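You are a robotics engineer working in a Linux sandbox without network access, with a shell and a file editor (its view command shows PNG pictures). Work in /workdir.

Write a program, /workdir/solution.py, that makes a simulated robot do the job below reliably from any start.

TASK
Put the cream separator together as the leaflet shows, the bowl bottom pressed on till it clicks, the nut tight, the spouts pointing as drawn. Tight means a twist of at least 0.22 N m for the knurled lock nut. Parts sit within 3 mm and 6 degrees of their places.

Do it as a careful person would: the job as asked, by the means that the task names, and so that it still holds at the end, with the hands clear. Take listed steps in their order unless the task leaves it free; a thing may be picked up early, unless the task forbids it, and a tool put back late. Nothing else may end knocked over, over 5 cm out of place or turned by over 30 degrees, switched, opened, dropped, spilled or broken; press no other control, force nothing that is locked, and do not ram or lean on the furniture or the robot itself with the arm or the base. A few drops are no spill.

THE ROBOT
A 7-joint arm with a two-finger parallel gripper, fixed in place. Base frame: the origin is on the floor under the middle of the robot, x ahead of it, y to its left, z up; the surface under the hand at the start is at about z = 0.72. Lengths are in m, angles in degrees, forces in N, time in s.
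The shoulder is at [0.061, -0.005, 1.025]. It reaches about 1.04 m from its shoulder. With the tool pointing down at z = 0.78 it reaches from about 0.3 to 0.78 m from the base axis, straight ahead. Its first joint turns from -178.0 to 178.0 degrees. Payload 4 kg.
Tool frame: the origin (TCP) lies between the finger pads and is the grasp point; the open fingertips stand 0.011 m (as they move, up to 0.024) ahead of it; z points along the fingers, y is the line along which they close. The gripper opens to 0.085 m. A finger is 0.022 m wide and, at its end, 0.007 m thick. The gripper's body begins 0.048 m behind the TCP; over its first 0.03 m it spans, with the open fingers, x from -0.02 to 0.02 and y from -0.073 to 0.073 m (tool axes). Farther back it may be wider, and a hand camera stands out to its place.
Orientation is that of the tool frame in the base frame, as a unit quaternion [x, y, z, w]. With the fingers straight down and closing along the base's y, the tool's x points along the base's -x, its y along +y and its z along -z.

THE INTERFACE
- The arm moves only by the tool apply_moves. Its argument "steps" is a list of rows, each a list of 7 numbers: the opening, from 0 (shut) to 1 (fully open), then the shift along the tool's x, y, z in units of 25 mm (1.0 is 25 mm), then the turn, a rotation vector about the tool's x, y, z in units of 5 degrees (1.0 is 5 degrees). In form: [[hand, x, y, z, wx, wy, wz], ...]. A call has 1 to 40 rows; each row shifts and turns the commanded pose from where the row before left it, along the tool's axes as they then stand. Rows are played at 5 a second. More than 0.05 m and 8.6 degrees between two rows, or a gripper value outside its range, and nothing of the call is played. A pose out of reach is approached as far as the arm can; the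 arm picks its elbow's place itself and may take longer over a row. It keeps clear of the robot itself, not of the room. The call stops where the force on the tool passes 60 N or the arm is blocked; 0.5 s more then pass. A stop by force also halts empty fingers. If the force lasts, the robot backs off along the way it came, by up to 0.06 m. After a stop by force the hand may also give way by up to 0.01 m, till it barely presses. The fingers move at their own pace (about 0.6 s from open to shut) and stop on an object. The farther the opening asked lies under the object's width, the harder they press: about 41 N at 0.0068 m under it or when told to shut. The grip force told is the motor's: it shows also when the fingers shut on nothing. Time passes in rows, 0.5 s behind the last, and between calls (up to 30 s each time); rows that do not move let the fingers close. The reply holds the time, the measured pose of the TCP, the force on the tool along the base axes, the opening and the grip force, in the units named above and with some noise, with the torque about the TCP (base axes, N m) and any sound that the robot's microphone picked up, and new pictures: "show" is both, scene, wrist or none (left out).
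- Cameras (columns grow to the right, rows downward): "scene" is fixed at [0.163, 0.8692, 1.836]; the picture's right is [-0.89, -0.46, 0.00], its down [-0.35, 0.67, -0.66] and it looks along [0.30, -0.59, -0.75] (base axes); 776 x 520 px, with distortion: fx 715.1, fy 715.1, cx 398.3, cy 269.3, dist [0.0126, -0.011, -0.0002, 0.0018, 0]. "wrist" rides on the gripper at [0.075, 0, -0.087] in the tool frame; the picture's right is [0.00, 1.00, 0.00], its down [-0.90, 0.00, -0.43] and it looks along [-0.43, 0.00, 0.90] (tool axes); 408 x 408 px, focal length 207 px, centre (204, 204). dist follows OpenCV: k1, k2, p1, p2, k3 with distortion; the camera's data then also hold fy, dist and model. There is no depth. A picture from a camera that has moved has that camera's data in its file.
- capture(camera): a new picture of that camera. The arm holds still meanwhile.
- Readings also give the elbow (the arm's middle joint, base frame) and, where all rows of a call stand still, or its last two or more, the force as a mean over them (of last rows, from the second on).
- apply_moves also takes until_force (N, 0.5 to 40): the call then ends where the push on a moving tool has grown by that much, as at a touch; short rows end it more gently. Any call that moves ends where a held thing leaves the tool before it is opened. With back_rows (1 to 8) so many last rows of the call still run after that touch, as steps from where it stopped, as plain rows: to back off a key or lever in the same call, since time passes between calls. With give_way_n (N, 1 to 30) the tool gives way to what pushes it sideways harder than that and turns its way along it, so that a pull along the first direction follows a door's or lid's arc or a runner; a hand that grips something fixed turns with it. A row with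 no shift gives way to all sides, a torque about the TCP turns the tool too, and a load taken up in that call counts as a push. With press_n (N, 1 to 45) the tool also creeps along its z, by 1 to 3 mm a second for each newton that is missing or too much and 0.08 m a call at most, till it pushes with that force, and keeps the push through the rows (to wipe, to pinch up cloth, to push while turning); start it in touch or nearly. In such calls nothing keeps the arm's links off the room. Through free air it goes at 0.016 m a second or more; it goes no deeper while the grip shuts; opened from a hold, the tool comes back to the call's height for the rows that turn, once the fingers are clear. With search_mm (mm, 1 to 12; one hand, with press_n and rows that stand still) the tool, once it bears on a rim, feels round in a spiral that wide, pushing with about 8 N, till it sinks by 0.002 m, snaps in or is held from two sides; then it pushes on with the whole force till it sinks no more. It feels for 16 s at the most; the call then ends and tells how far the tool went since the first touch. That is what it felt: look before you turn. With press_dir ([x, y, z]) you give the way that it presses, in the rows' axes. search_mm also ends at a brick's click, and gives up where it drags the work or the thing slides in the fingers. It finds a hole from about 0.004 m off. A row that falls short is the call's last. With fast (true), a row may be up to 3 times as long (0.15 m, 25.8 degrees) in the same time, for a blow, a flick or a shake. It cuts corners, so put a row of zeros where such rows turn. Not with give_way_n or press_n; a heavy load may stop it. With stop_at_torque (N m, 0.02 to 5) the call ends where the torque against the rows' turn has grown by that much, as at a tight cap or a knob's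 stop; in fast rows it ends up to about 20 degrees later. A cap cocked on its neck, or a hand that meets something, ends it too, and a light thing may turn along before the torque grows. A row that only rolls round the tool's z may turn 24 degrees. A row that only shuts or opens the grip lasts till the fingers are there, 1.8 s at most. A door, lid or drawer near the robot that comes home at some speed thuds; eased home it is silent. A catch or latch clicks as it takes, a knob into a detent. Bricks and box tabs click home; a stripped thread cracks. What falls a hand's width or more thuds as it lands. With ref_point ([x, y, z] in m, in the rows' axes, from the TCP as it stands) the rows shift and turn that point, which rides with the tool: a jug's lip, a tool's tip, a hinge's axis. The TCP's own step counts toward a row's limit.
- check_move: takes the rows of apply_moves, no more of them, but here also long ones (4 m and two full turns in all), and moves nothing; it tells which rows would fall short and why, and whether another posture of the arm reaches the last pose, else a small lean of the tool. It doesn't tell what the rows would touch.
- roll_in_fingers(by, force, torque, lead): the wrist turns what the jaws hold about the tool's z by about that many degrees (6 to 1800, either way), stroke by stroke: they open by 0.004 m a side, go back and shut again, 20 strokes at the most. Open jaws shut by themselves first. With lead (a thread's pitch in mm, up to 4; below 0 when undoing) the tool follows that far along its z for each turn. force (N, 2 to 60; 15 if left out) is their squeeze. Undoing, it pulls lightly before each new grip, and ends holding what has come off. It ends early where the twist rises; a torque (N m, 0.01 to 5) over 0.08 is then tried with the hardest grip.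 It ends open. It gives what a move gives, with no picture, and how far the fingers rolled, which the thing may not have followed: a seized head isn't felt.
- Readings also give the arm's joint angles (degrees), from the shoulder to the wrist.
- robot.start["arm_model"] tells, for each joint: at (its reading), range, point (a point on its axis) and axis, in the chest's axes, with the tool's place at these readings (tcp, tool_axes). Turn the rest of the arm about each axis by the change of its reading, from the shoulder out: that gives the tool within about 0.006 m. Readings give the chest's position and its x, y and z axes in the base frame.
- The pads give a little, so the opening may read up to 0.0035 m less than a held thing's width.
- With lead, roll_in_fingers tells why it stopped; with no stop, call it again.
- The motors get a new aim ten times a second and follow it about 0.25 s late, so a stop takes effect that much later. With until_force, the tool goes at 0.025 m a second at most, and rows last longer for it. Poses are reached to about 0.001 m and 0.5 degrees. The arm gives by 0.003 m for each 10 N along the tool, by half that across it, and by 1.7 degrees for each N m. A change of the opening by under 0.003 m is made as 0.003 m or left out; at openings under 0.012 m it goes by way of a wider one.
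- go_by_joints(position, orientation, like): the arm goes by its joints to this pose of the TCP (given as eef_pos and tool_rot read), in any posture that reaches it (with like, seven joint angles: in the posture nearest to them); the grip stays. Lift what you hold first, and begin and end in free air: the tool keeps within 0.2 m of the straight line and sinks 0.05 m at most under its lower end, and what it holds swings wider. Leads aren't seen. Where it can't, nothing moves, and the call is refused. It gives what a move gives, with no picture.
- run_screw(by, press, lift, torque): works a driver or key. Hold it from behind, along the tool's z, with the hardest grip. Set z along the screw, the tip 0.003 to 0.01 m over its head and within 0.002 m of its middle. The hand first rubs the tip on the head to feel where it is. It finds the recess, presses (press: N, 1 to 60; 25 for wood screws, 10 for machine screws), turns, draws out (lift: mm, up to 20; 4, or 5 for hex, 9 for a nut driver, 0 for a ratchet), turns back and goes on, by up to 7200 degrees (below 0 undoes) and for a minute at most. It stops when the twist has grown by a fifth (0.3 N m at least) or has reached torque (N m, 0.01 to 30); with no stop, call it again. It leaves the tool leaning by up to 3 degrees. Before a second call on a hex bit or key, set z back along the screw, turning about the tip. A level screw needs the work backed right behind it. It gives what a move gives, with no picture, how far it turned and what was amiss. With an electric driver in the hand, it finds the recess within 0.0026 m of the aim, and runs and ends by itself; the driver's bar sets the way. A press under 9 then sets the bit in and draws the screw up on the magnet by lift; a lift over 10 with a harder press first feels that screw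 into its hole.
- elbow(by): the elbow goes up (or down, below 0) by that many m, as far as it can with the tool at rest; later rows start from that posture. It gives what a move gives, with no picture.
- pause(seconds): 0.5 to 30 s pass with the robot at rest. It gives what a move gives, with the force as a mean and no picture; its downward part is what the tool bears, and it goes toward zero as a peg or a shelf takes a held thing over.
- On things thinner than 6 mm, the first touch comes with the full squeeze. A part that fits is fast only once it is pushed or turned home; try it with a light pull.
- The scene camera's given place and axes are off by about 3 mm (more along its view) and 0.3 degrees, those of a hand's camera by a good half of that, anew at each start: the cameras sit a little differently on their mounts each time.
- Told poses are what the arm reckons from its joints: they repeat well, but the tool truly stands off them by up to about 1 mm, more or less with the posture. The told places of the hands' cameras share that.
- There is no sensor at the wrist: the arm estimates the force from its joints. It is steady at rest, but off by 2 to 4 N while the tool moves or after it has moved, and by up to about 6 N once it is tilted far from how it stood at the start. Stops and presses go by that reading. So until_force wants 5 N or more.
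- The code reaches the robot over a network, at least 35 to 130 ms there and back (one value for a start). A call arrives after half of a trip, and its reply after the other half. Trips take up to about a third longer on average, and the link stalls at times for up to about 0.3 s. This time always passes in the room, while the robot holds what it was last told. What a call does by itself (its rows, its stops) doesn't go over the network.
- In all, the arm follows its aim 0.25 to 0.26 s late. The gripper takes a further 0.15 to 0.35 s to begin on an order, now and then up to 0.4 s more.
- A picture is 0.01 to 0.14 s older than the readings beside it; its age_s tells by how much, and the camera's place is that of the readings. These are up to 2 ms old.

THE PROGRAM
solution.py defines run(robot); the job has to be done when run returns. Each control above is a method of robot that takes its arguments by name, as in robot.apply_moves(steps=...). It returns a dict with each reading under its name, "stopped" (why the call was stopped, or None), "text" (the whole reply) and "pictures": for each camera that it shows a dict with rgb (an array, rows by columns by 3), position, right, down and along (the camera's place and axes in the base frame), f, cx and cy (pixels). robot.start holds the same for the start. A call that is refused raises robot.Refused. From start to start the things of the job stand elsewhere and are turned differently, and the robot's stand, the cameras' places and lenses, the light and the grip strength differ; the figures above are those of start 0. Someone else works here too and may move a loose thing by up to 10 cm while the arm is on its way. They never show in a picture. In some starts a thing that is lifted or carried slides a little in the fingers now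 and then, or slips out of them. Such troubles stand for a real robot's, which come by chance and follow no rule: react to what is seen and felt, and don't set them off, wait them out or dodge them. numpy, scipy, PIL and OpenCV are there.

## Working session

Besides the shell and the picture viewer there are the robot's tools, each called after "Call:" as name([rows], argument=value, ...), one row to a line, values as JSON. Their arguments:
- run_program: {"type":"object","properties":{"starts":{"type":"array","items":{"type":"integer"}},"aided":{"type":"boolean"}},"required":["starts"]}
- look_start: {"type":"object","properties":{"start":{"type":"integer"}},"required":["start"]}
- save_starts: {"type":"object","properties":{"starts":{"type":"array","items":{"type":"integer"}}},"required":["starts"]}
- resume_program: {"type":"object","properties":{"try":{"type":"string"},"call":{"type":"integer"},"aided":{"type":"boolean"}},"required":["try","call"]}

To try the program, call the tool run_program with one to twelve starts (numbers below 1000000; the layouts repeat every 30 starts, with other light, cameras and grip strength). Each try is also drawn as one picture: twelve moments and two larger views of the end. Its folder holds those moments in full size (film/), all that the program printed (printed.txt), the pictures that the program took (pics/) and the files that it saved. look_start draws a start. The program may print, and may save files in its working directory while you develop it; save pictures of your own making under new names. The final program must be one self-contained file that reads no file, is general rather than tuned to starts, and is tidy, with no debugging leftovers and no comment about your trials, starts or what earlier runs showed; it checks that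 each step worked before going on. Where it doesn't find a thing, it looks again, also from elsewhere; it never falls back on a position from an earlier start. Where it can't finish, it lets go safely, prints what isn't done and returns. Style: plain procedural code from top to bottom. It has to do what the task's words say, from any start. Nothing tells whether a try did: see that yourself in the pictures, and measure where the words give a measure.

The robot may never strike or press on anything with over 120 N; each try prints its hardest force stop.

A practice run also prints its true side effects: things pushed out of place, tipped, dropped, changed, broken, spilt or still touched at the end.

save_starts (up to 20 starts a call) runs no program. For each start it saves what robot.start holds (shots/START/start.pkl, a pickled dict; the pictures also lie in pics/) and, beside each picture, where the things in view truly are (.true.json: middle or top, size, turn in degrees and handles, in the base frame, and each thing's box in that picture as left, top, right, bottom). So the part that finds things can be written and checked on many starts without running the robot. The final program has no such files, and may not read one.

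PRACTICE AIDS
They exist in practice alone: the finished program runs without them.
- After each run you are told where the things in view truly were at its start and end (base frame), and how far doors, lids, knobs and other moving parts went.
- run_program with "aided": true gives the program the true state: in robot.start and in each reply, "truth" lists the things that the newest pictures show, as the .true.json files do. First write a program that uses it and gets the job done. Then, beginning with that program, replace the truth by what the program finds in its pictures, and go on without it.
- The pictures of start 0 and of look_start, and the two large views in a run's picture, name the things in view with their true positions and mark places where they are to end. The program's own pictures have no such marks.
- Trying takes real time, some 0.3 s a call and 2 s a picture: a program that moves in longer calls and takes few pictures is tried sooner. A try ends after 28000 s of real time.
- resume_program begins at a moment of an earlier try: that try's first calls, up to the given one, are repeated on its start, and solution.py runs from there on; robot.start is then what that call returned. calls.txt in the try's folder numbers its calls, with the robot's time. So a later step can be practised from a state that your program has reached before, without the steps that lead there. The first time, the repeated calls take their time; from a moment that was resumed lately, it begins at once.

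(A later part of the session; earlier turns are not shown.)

```bash
cd /workdir/dev; wc -l src/*.py; cat src/h_look.py src/i_steps.py
```

```text
   28 src/a_head.py
  147 src/b_shapes.py
   82 src/c_geom.py
  217 src/d_vision.py
  219 src/e_find.py
  225 src/f_arm.py
  168 src/g_plan.py
  206 src/h_look.py
  277 src/i_steps.py
 1569 total
def cover_for(thing):
    """The other things near this one, which may hide some of it."""
    return [(other["name"], other["frame"]) for other in STATE["things"]
            if other is not thing and other["frame"] is not None and apart(other["frame"], thing["frame"]) < 0.15]


def look_from(place, tilt=0):
    """A picture with the hand at this place, or as far over it as it needs for room."""
    for extra in np.arange(0, 0.25, 0.03):
        target = in_reach(hand_over(place + UP * extra, tilt))
        if target is not None and hand_clearance([target])[0] > 0.025 and reachable([target]):
            return [look()] if travel(target) is None else []
    return []


def look_around(place, height):
    """Pictures of a place from four sides."""
    views = []
    for out, left, tilt in ((-0.13, 0, 20), (-0.04, -0.1, 10), (0.04, 0, 0), (-0.04, 0.1, 10)):
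        views += look_from([*place[:2], height] + rot_z(bearing(pose(place))) @ [out, left, 0], tilt)
    return views


def sweep(shift=0.0):
    """Pictures of the whole table, in two rows from its right to its left."""
    views = []
    for front, right, tilt in ((0.15, -0.13, 0), (0.15, -0.38, 0), (-0.02, -0.36, 15), (-0.04, -0.1, 15),
                               (-0.04, 0.12, 15), (-0.02, 0.33, 15), (0.15, 0.35, 0), (0.15, 0.11, 0)):
        views += look_from(apply(STATE["table"], np.array([front + shift, right - shift, 0.27])), tilt)
    return views


def note_racks():
    """Notes the pegs and rails that the parts start on; the grid of pegs has a spare one in its far corner."""
    for thing in STATE["things"]:
        frame, rack = thing["frame"], PARTS[thing["name"]].get("rack")
        if rack and frame is not None and abs(frame[2, 3] - TABLE - rack * MM) < 0.006:
            name = "rails" if thing["name"] == "rubber ring" else "peg"
            STATE["racks"].append(dict(name=name, frame=pose([*frame[:2, 3], TABLE])))
    discs = [thing["frame"] for thing in STATE["things"] if thing["name"] == "cone disc" and thing["frame"] is not None]
    if discs:
        corner = np.min([(inverse(STATE["table"]) @ frame)[:2, 3] for frame in discs], 0)
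        STATE["racks"].append(dict(name="peg", frame=STATE["table"] @ pose([*corner, 0])))


def scan_table(views):
    return scan(views, STATE["table"] @ pose([-0.36, -0.63, 0]), (0.63, 1.26, 0.12))


def scan_around(views, place, low, high):
    return scan(views, pose([place[0] - 0.16, place[1] - 0.16, low]), (0.32, 0.32, high - low))


def best_of(found):
    return max([(0.3, None), *found], key=lambda candidate: candidate[0])


def survey():
    """Finds the base, then looks over the table around it and finds the leaflet and the parts."""
    views, base, ahead = [], None, (pose([0.25, -0.45, TABLE]), (0.6, 0.95, 0.1))
    for x, y in ((0.45, 0.1), (0.45, -0.15), (0.35, 0.35), (0.55, 0.0), (0.35, -0.3)):
        views += look_from([x, y, 1.03], 8)
        if views:
            calibrate(views)
            base = best_of(candidates("base", scan(views, *ahead), (TABLE, TABLE), (0,)))[1]
        if base is not None:
            break
    else:
        return "the base was not found"
    STATE["table"] = pose([*base[:2, 3], TABLE], rot_z(heading(base)))
    scene = make_view(STATE["robot"].start["pictures"]["scene"])
    STATE["leaflet"] = find_leaflet(views + [scene], STATE["table"])
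    for shift in (0, 0.06):
        views += sweep(shift)
        calibrate(views)
        frames = find_parts(["base"] + ORDER, scan_table(views))
        STATE["leaflet"] = find_leaflet(views + [scene], STATE["table"])
        if all(frame is not None for frame in frames):
            break
    for thing, frame in zip(STATE["things"], frames):
        thing["frame"] = frame
    base = thing_named("base")["frame"] = base if frames[0] is None else frames[0]
    STATE["table"] = pose([*base[:2, 3], TABLE], rot_z(heading(base)))
    STATE["survey"] = views
    note_racks()
    return None


def compare(name, guess, views, narrow, wide, cover=()):
    """Fits the part where it is expected and also freely: the better pose, its score, and whether it was expected."""
    near, near_score, _ = fit(name, guess, views, *narrow, 0, cover)
    free, free_score, _ = max((fit(name, guess, views, *np.multiply(wide, scale), 0, cover) for scale in (0.4, 1)),
                              key=lambda result: result[1])
    return (near, near_score, True) if near_score > free_score - 0.07 else (free, free_score, False)


def refit_lying(thing, views, shift, tilt):
    """Fits a thing that lies about; takes it to lie level on the table, a mat or its rack if that fits as well."""
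    name, cover, spin = thing["name"], cover_for(thing), 2 * ("mark" in PARTS[thing["name"]])
    frame, score, _ = fit(name, thing["frame"], views, shift, 2, tilt, spin, cover)
    if lean(frame) < 20:
        levels = [TABLE, TABLE + TRAY, TABLE + PARTS[name].get("rack", 0) * MM, seat_of(thing)[2, 3]]
        guess = pose([*frame[:2, 3], min(levels, key=lambda z: abs(z - frame[2, 3]))], rot_z(heading(frame)))
        flat, flat_score, _ = fit(name, guess, views, 1.5, 0.2, 0.2, spin / 2, cover)
        if flat_score > score - (0.1 if lean(frame) < 8 else 0.04):
            frame, score = flat, flat_score
    if score > SEEN:
        thing["frame"] = shifted(frame, UP * max(TABLE - extent(name, frame)[0], 0))
    return score > SEEN


def refit_held(view):
    """Measures where the held part sits in the hand, in which it may have slid or swung."""
    thing = STATE["held"]
    name, expected = thing["name"], view["tool"] @ STATE["grip"]
    frame, score, _ = compare(name, expected, [view], (1, 0.8, 0.4), (3, 6, 8))
    if score < 0.5:
        pads = view["tool"] @ pose(UP * 0.015)
        guesses = [expected @ pose(-UP * slide) for slide in np.arange(0.01, PARTS[name]["height"] / 2 + 0.015, 0.01)]
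        guesses += [pads @ pose(axes=rot([0, swing, 0])) @ inverse(pads) @ expected for swing in (-0.5, -0.25, 0.25, 0.5)]
        other, other_score, _ = max((fit(name, guess, [view], 3, 5, 6) for guess in guesses), key=lambda f: f[1])
        if other_score > score + 0.08:
            frame, score = other, other_score
    if score > 0.3:
        thing["frame"], STATE["grip"] = frame, inverse(view["tool"]) @ frame
    return score > 0.3


def move_tower(change):
    for thing in tower():
        thing["frame"] = change @ thing["frame"]


def refit_support(support, view):
    """Measures the part of the separator that is to take the held one."""
    cover = [(STATE["held"]["name"], view["tool"] @ STATE["grip"])] + cover_for(support)
    old = pose(support["frame"][:3, 3], rot_z(heading(support["frame"])))
    frame, score, _ = fit(support["name"], old, [view], 2, 0.2, 0.1, support["name"] == "base", cover)
    shift = (frame - old)[:3, 3] * [1, 1, 0]
    if score > SEEN and np.linalg.norm(shift) > 0.0025:
        move_tower(pose(shift))
    elif score > SEEN:
        support["frame"] = shifted(frame, -shift / 2)
    return score > SEEN


def find_tower():
    """Looks for the separator after it has been moved, and moves all its parts along."""
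    mark = [thing for thing in tower() if PARTS[thing["name"]]["radius"] > 0.05][-1]
    name, old = mark["name"], mark["frame"]
    views = []
    for height in (0.16, 0.24):
        views += look_around(old[:3, 3], tower_top() + height)
        box = scan_around(views, old[:3, 3], old[2, 3], old[2, 3] + PARTS[name]["height"] + 0.01)
        frame = best_of(candidates(name, box, (old[2, 3], old[2, 3]), (0,)))[1]
        if frame is not None:
            turn = wrap(heading(frame) - heading(old)) * ("mark" in PARTS[name])
            move_tower(pose([*frame[:2, 3], 0], rot_z(turn)) @ pose([*-old[:2, 3], 0]))
            return True
    return False


def sits_at(thing, seat, views):
    """Whether the views show the part in this seat; notes where they show it."""
    name, thing["frame"] = thing["name"], seat
    frame, score, expected = compare(name, seat, views, (1, 1, 0.5), (3, 5, 6), cover_for(thing))
    close = apart(frame, seat) < 0.0028 and (frame - seat)[2, 3] < 0.003 and lean(frame) * PARTS[name]["radius"] < 0.13
    seated = score > SEEN and (expected or close)
    thing["frame"] = pose([*frame[:2, 3], seat[2, 3]], rot_z(heading(seat))) if seated else frame
    return seated


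def lying_among(thing, box, rests, others):
    """The merit and the pose of the best match for the part in the box, any way up among these other things."""
    known = [(other["name"], other["frame"]) for other in others if other is not thing and other["frame"] is not None]
    slant = max(grip["slant"] for grip in GRIPS[thing["name"]])
    leans = [range(0, 49, 12), range(60, 109, 12), range(120, 181, 12)][:3 if slant > 90 else 2]
    return best_of([one for tilts in leans for one in candidates(thing["name"], box, rests, tilts, known)])


def lying_on_tower(thing):
    """The merit and the pose of the best match for the part in its seat, or askew over it."""
    name, seat = thing["name"], seat_of(thing)
    top = max(tower_top(), seat[2, 3])
    views = look_around(seat[:3, 3], top + PARTS[name]["height"] + 0.04)
    if sits_at(thing, seat, views):
        thing["seated"] = name != "bowl bottom"
        return 1.0, thing["frame"]
    box = scan_around(views, seat[:3, 3], seat[2, 3] - 0.006, top + PARTS[name]["height"] + 0.03)
    return lying_among(thing, box, (seat[2, 3] - 0.003, top), [])


def find_again(thing):
    """Looks for a part on the separator if it was lost there, around where it was last, then all over the table."""
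    last, found = thing["frame"], []
    thing.update(frame=None, seated=False)
    set_opening(SPAN)
    if last is not None and apart(last, seat_of(thing)) < 0.06:
        found.append(lying_on_tower(thing))
    for shift in (None, 0.03, -0.03) if last is not None else (0.03, -0.03):
        if best_of(found)[0] < CERTAIN:
            views = look_around(last[:3, 3], 0.93) if shift is None else sweep(shift)
            box = scan_around(views, last[:3, 3], TABLE, TABLE + 0.14) if shift is None else scan_table(views)
            found.append(lying_among(thing, box, (TABLE, TABLE + 0.033), STATE["things"]))
    thing["frame"] = best_of(found)[1]
    return thing["frame"] is not None
def gripping():
    """Whether something keeps the jaws from shutting as far as they are told to."""
    return STATE["reading"]["width"] > STATE["opening"] * SPAN + 0.0013


def open_for(grip):
    set_opening((grip["width"] + grip["play"]) * MM)


def let_go():
    STATE["held"]["frame"] = tool() @ STATE["grip"]
    open_for(STATE["jaws"])
    STATE["held"] = None


def hand_for(frame):
    return frame @ inverse(STATE["grip"])


def grasp(thing):
    """Looks closely at the part and grips it; tells what went wrong, or None."""
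    name, views = thing["name"], []
    for extra, shift, tilt in ((0.06, 2.5, 5), (0, 1, 3)):
        grip, hold = plan_grip(thing, STATE["survey"] + views)
        if grip is None:
            return "there is no way to grip it"
        open_for(grip)
        target = thing["frame"] @ hold
        way = approach(thing["frame"], target)
        sunk = extent(name, thing["frame"])[1] - apply(target, fingertips(grip))[:, 2].min()
        near = (max(sunk, 0) + 0.012) / way[2]
        above = in_reach(shifted(target, way * (near + extra)))
        close_by = views and above is not None and np.allclose(tool()[:3, :3], above[:3, :3], atol=0.4)
        trouble = move(above) if close_by and apart(tool(), above) < 0.05 else travel(above)
        if trouble:
            return trouble
        views.append(look())
        if not refit_lying(thing, views[-1:], shift, tilt) or not refit_lying(thing, views, 1, 2):
            return "it is not where it was"
    target = thing["frame"] @ hold
    thing["tried"].append(target)
    above = shifted(target, way * (near - 0.007))
    move(above)
    if move(target, 0.005, until_force=7) and (tool() - target)[:3, 3] @ way > 0.0035:
        move(above)
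        return "the fingers met something"
    set_opening((grip["width"] - SQUEEZE) * MM)
    if not gripping():
        open_for(grip)
        move(above)
        return "the fingers missed it"
    STATE.update(held=thing, jaws=grip, grip=inverse(tool()) @ thing["frame"])
    return None


def lift(thing):
    """Lifts the gripped part clear and measures it in the hand; tells what went wrong, or None."""
    way = thing["frame"][:3, 2] if lean(thing["frame"]) < 25 else UP
    trouble = move(shifted(tool(), way * 0.03), 0.008) or back_off()
    return trouble or (None if gripping() and refit_held(look()) else "it is not in the hand")


def set_down(thing):
    """Lets go of the held part on a free stretch of the table; tells what is to be done about it."""
    plan = plan_setting_down(thing, STATE["jaws"], inverse(STATE["grip"]))
    trouble = travel(shifted(hand_for(plan[1]), UP * 0.06)) if plan else "there is no place to set it down"
    if trouble:
        return trouble
    move(hand_for(plan[1]), 0.005, until_force=7)
    let_go()
    return "it was set down to be taken anew"


def carry_over_seat(thing):
    """Brings the held part beside its seat and measures both; tells what went wrong, or None."""
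    name = thing["name"]
    for found_anew in (False, True):
        plan = plan_seating(thing, STATE["jaws"], inverse(STATE["grip"]))
        if plan is None:
            return set_down(thing)
        seat = plan[1]
        STATE["turn"] = pose(axes=rot_z(heading(seat) - heading(seat_of(thing))))
        aside = (seat - hand_for(seat) @ STATE["eye"])[:3, 3] * [1, 1, 0]
        hover = shifted(at_height(seat, tower_top() + 0.035), aside / np.linalg.norm(aside) * PARTS[name]["radius"])
        trouble = travel(in_reach(hand_for(hover)))
        if trouble:
            return trouble
        view = look()
        if not gripping() or not refit_held(view):
            return "it is not in the hand"
        if refit_support(thing_named(SEATS[name]["on"]), view) or found_anew:
            return None
        if not find_tower():
            return "the separator was not found"


def lower(thing):
    """Lowers the held part into its seat by feel; tells what went wrong, or None."""
    name = thing["name"]
    seat = seat_of(thing) @ STATE["turn"]
    mouth = TABLE + SEATS[name]["mouth"] * MM
    trouble = move(hand_for(at_height(seat, tower_top() + 0.016)))
    if trouble or not gripping() or not refit_held(look()):
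        return trouble or "it is not in the hand"
    tips = apply(inverse(STATE["grip"]), fingertips(STATE["jaws"]))[:, 2].min()
    lowest = seat[2, 3] + SEATS[name].get("floor", -100) * MM - tips
    end = max(lowest, seat[2, 3] - 0.006)
    stages = [(height, 0.005) for height in (tower_top() + 0.008, mouth + 0.003) if height > end] + [(end, 0.002)]
    STATE["sounds"] = ""
    touched = any(move(hand_for(at_height(seat, height)), pace, until_force=7) for height, pace in stages)
    for _ in range(2):
        if not gripping():
            return "it is not in the hand"
        if (tool() @ STATE["grip"])[2, 3] < max(lowest, seat[2, 3]) + 0.003:
            return None if touched or name != "bowl bottom" else "there is nothing under it"
        feel("apply_moves", steps=still(10), press_n=10, search_mm=3, press_dir=list(tool()[:3, :3].T @ -UP))
        move(at_height(STATE["aim"], hand_for(at_height(seat, end))[2, 3]), 0.002, until_force=7)
    return "it did not go into its seat"


def press_home(bowl):
    """Presses the held bowl bottom on till it clicks; tells what went wrong, or None."""
    for deeper in (0, 0, 0.003):
        feel("apply_moves", steps=still(12), press_n=45, press_dir=list(tool()[:3, :3].T @ -UP))
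        if deeper:
            rise(-deeper, 0.001)
        if "snap" in STATE["sounds"] or "click" in STATE["sounds"]:
            bowl["fast"] = True
            return None
    return "it did not click"


def put(thing):
    """Takes the part unless it is held, seats it and lets go of it; tells what went wrong, or None."""
    trouble = None if STATE["held"] else grasp(thing) or lift(thing)
    trouble = trouble or carry_over_seat(thing) or lower(thing)
    trouble = trouble or (press_home(thing) if thing["name"] == "bowl bottom" else None)
    if not trouble:
        let_go()
    return trouble


def check(thing, seat):
    """Takes the hand away and looks, from all sides if in doubt, whether the part sits in this seat."""
    top = max(tower_top(), seat[2, 3] + PARTS[thing["name"]]["height"])
    rise(0.03, 0.01)
    rise(max(top + 0.04 - tool()[2, 3], 0.005))
    seated = sits_at(thing, seat, [look()]) or sits_at(thing, seat, look_around(seat[:3, 3], top + 0.04))
    return None if seated else "it does not sit right"


def centre(ring):
    """Pinches the seated ring flush with the rim of the bowl bottom, both ways; tells what went wrong, or None."""
    seat, width = seat_of(ring), 2 * PARTS["bowl bottom"]["radius"] + 0.5 * MM
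    place = seat[:3, 3] + UP * (fingertip(width) - 0.5 * MM)
    back_off()
    set_opening(width + 0.015)
    trouble = travel(hand_over(place + UP * 0.06, 0, -45))
    if trouble:
        return trouble
    move(hand_over(place + UP * 0.012, 0, -45), 0.01, until_force=7)
    for turn in (-45, 45):
        move(hand_over(place, 0, turn), 0.003, until_force=7)
        set_opening(width)
        set_opening(width + 0.015)
    return check(ring, seat)


def tighten(nut):
    """Screws down the nut that sits on its thread; tells what went wrong, or None."""
    grip, seat = GRIPS[nut["name"]][0], shifted(seat_of(nut), -UP * NUT_TRAVEL * MM)
    place = seat[:3, 3] + UP * (0.0055 + fingertip(grip["width"] * MM))
    open_for(grip)
    trouble = travel(hand_over(place + UP * 0.035))
    if trouble:
        return trouble
    move(hand_over(place), 0.005, until_force=7)
    if nut["fast"]:
        feel("roll_in_fingers", by=-400, force=40, lead=-NUT_PITCH)
    for _ in range(6):
        move(pose(place, rot_z(heading(tool() @ DOWN))) @ DOWN, 0.005)
        stopped = feel("roll_in_fingers", by=900, force=15, torque=NUT_TWIST, lead=NUT_PITCH)["stopped"]
        if stopped and "torque" in stopped:
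            nut["fast"] = True
            return check(nut, seat)
    return "it did not get tight"


def point(spout):
    """Turns a seated spout till it points as drawn; tells what went wrong, or None."""
    name, seat = spout["name"], seat_of(spout)
    over = apply(seat, np.array([0.06, 0, PARTS[name]["height"] + 0.07])) - rot_z(bearing(seat))[:, 0] * 0.06
    for _ in range(4):
        frame, clear = turned_to_mark(name, spout["frame"], look_from(over, 10), cover_for(spout))
        if clear < SEEN:
            frame, clear = turned_to_mark(name, spout["frame"], look_around(over, over[2]), cover_for(spout))
        if clear < SEEN:
            return "its nose was not seen"
        spout["frame"] = pose(spout["frame"][:3, 3], rot_z(heading(frame)))
        if abs(wrap(heading(frame) - heading(seat))) < 2.5:
            return None
        trouble = grasp(spout)
        if trouble:
            return trouble
        off = wrap(heading(spout["frame"]) - heading(seat))
        for turn in np.linspace(off, 0, int(abs(off) / 8) + 2):
            move(hand_for(seat @ pose(UP * MM, rot_z(turn))), 0.003, until_force=10)
        move(hand_for(shifted(seat, -UP * MM)), 0.002, until_force=7)
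        let_go()
        trouble = check(spout, seat)
        if trouble:
            return trouble
    return "it does not point as drawn"


def one_go(thing):
    """Does all that is still to do for this part; tells what went wrong, or None."""
    name, trouble = thing["name"], None
    if name == "rubber ring":
        near = not STATE["held"] and np.linalg.norm((thing["frame"] - seat_of(thing))[:3, 3]) < 0.009
        return (None if near else put(thing)) or centre(thing)
    if not thing["seated"] and not thing["fast"]:
        trouble = put(thing) or check(thing, seat_of(thing))
    if name == "bowl bottom" and thing["fast"]:
        thing["frame"] = seat_of(thing) if trouble else thing["frame"]
        return None
    if name == "lock nut":
        return trouble or tighten(thing)
    return trouble or (point(thing) if "points" in SEATS[name] else None)


def mount(thing):
    """Brings the part to its place, starting over after a mishap; tells why it could not, or None."""
    trouble = "it was not found" if thing["frame"] is None else None
    for _ in range(12):
        held_before = STATE["held"]
        if trouble and not held_before and not thing["fast"] and not find_again(thing):
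            return "it was not found"
        trouble = one_go(thing)
        if trouble is None:
            thing["done"] = True
            return None
        print(f"{thing['name']}: {trouble}")
        if STATE["held"] and not gripping():
            let_go()
            thing["frame"] = at_height(thing["frame"], TABLE)
        back_off()
        if STATE["held"] and held_before:
            set_down(thing)
            back_off()
    return trouble


def withdraw():
    """Sets down what the hand still holds, and takes the hand away from the work."""
    if STATE["held"]:
        set_down(STATE["held"])
    if STATE["held"]:
        move(at_height(tool(), TABLE), 0.005, until_force=7)
        let_go()
    back_off()
    travel(in_reach(hand_over(tool()[:3, 3] + rot_z(bearing(tool())) @ [-0.15, 0, 0])))


def run(robot):
    prepare_parts()
    things = [dict(name=name, frame=None, seated=False, fast=False, done=name == "base", tried=[])
              for name in ["base"] + ORDER]
    STATE.update(robot=robot, reading=robot.start, things=things, racks=[], mount=np.eye(4), leaflet=None,
                 held=None, opening=1.0, sounds="")
    STATE["aim"] = tool()
    trouble = survey()
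    for thing in things[1:]:
        trouble = trouble or mount(thing)
    withdraw()
    left = [thing["name"] for thing in things if not thing["done"]]
    print(f"Not done: {', '.join(left)} ({trouble})." if trouble else "The separator is put together.")
```

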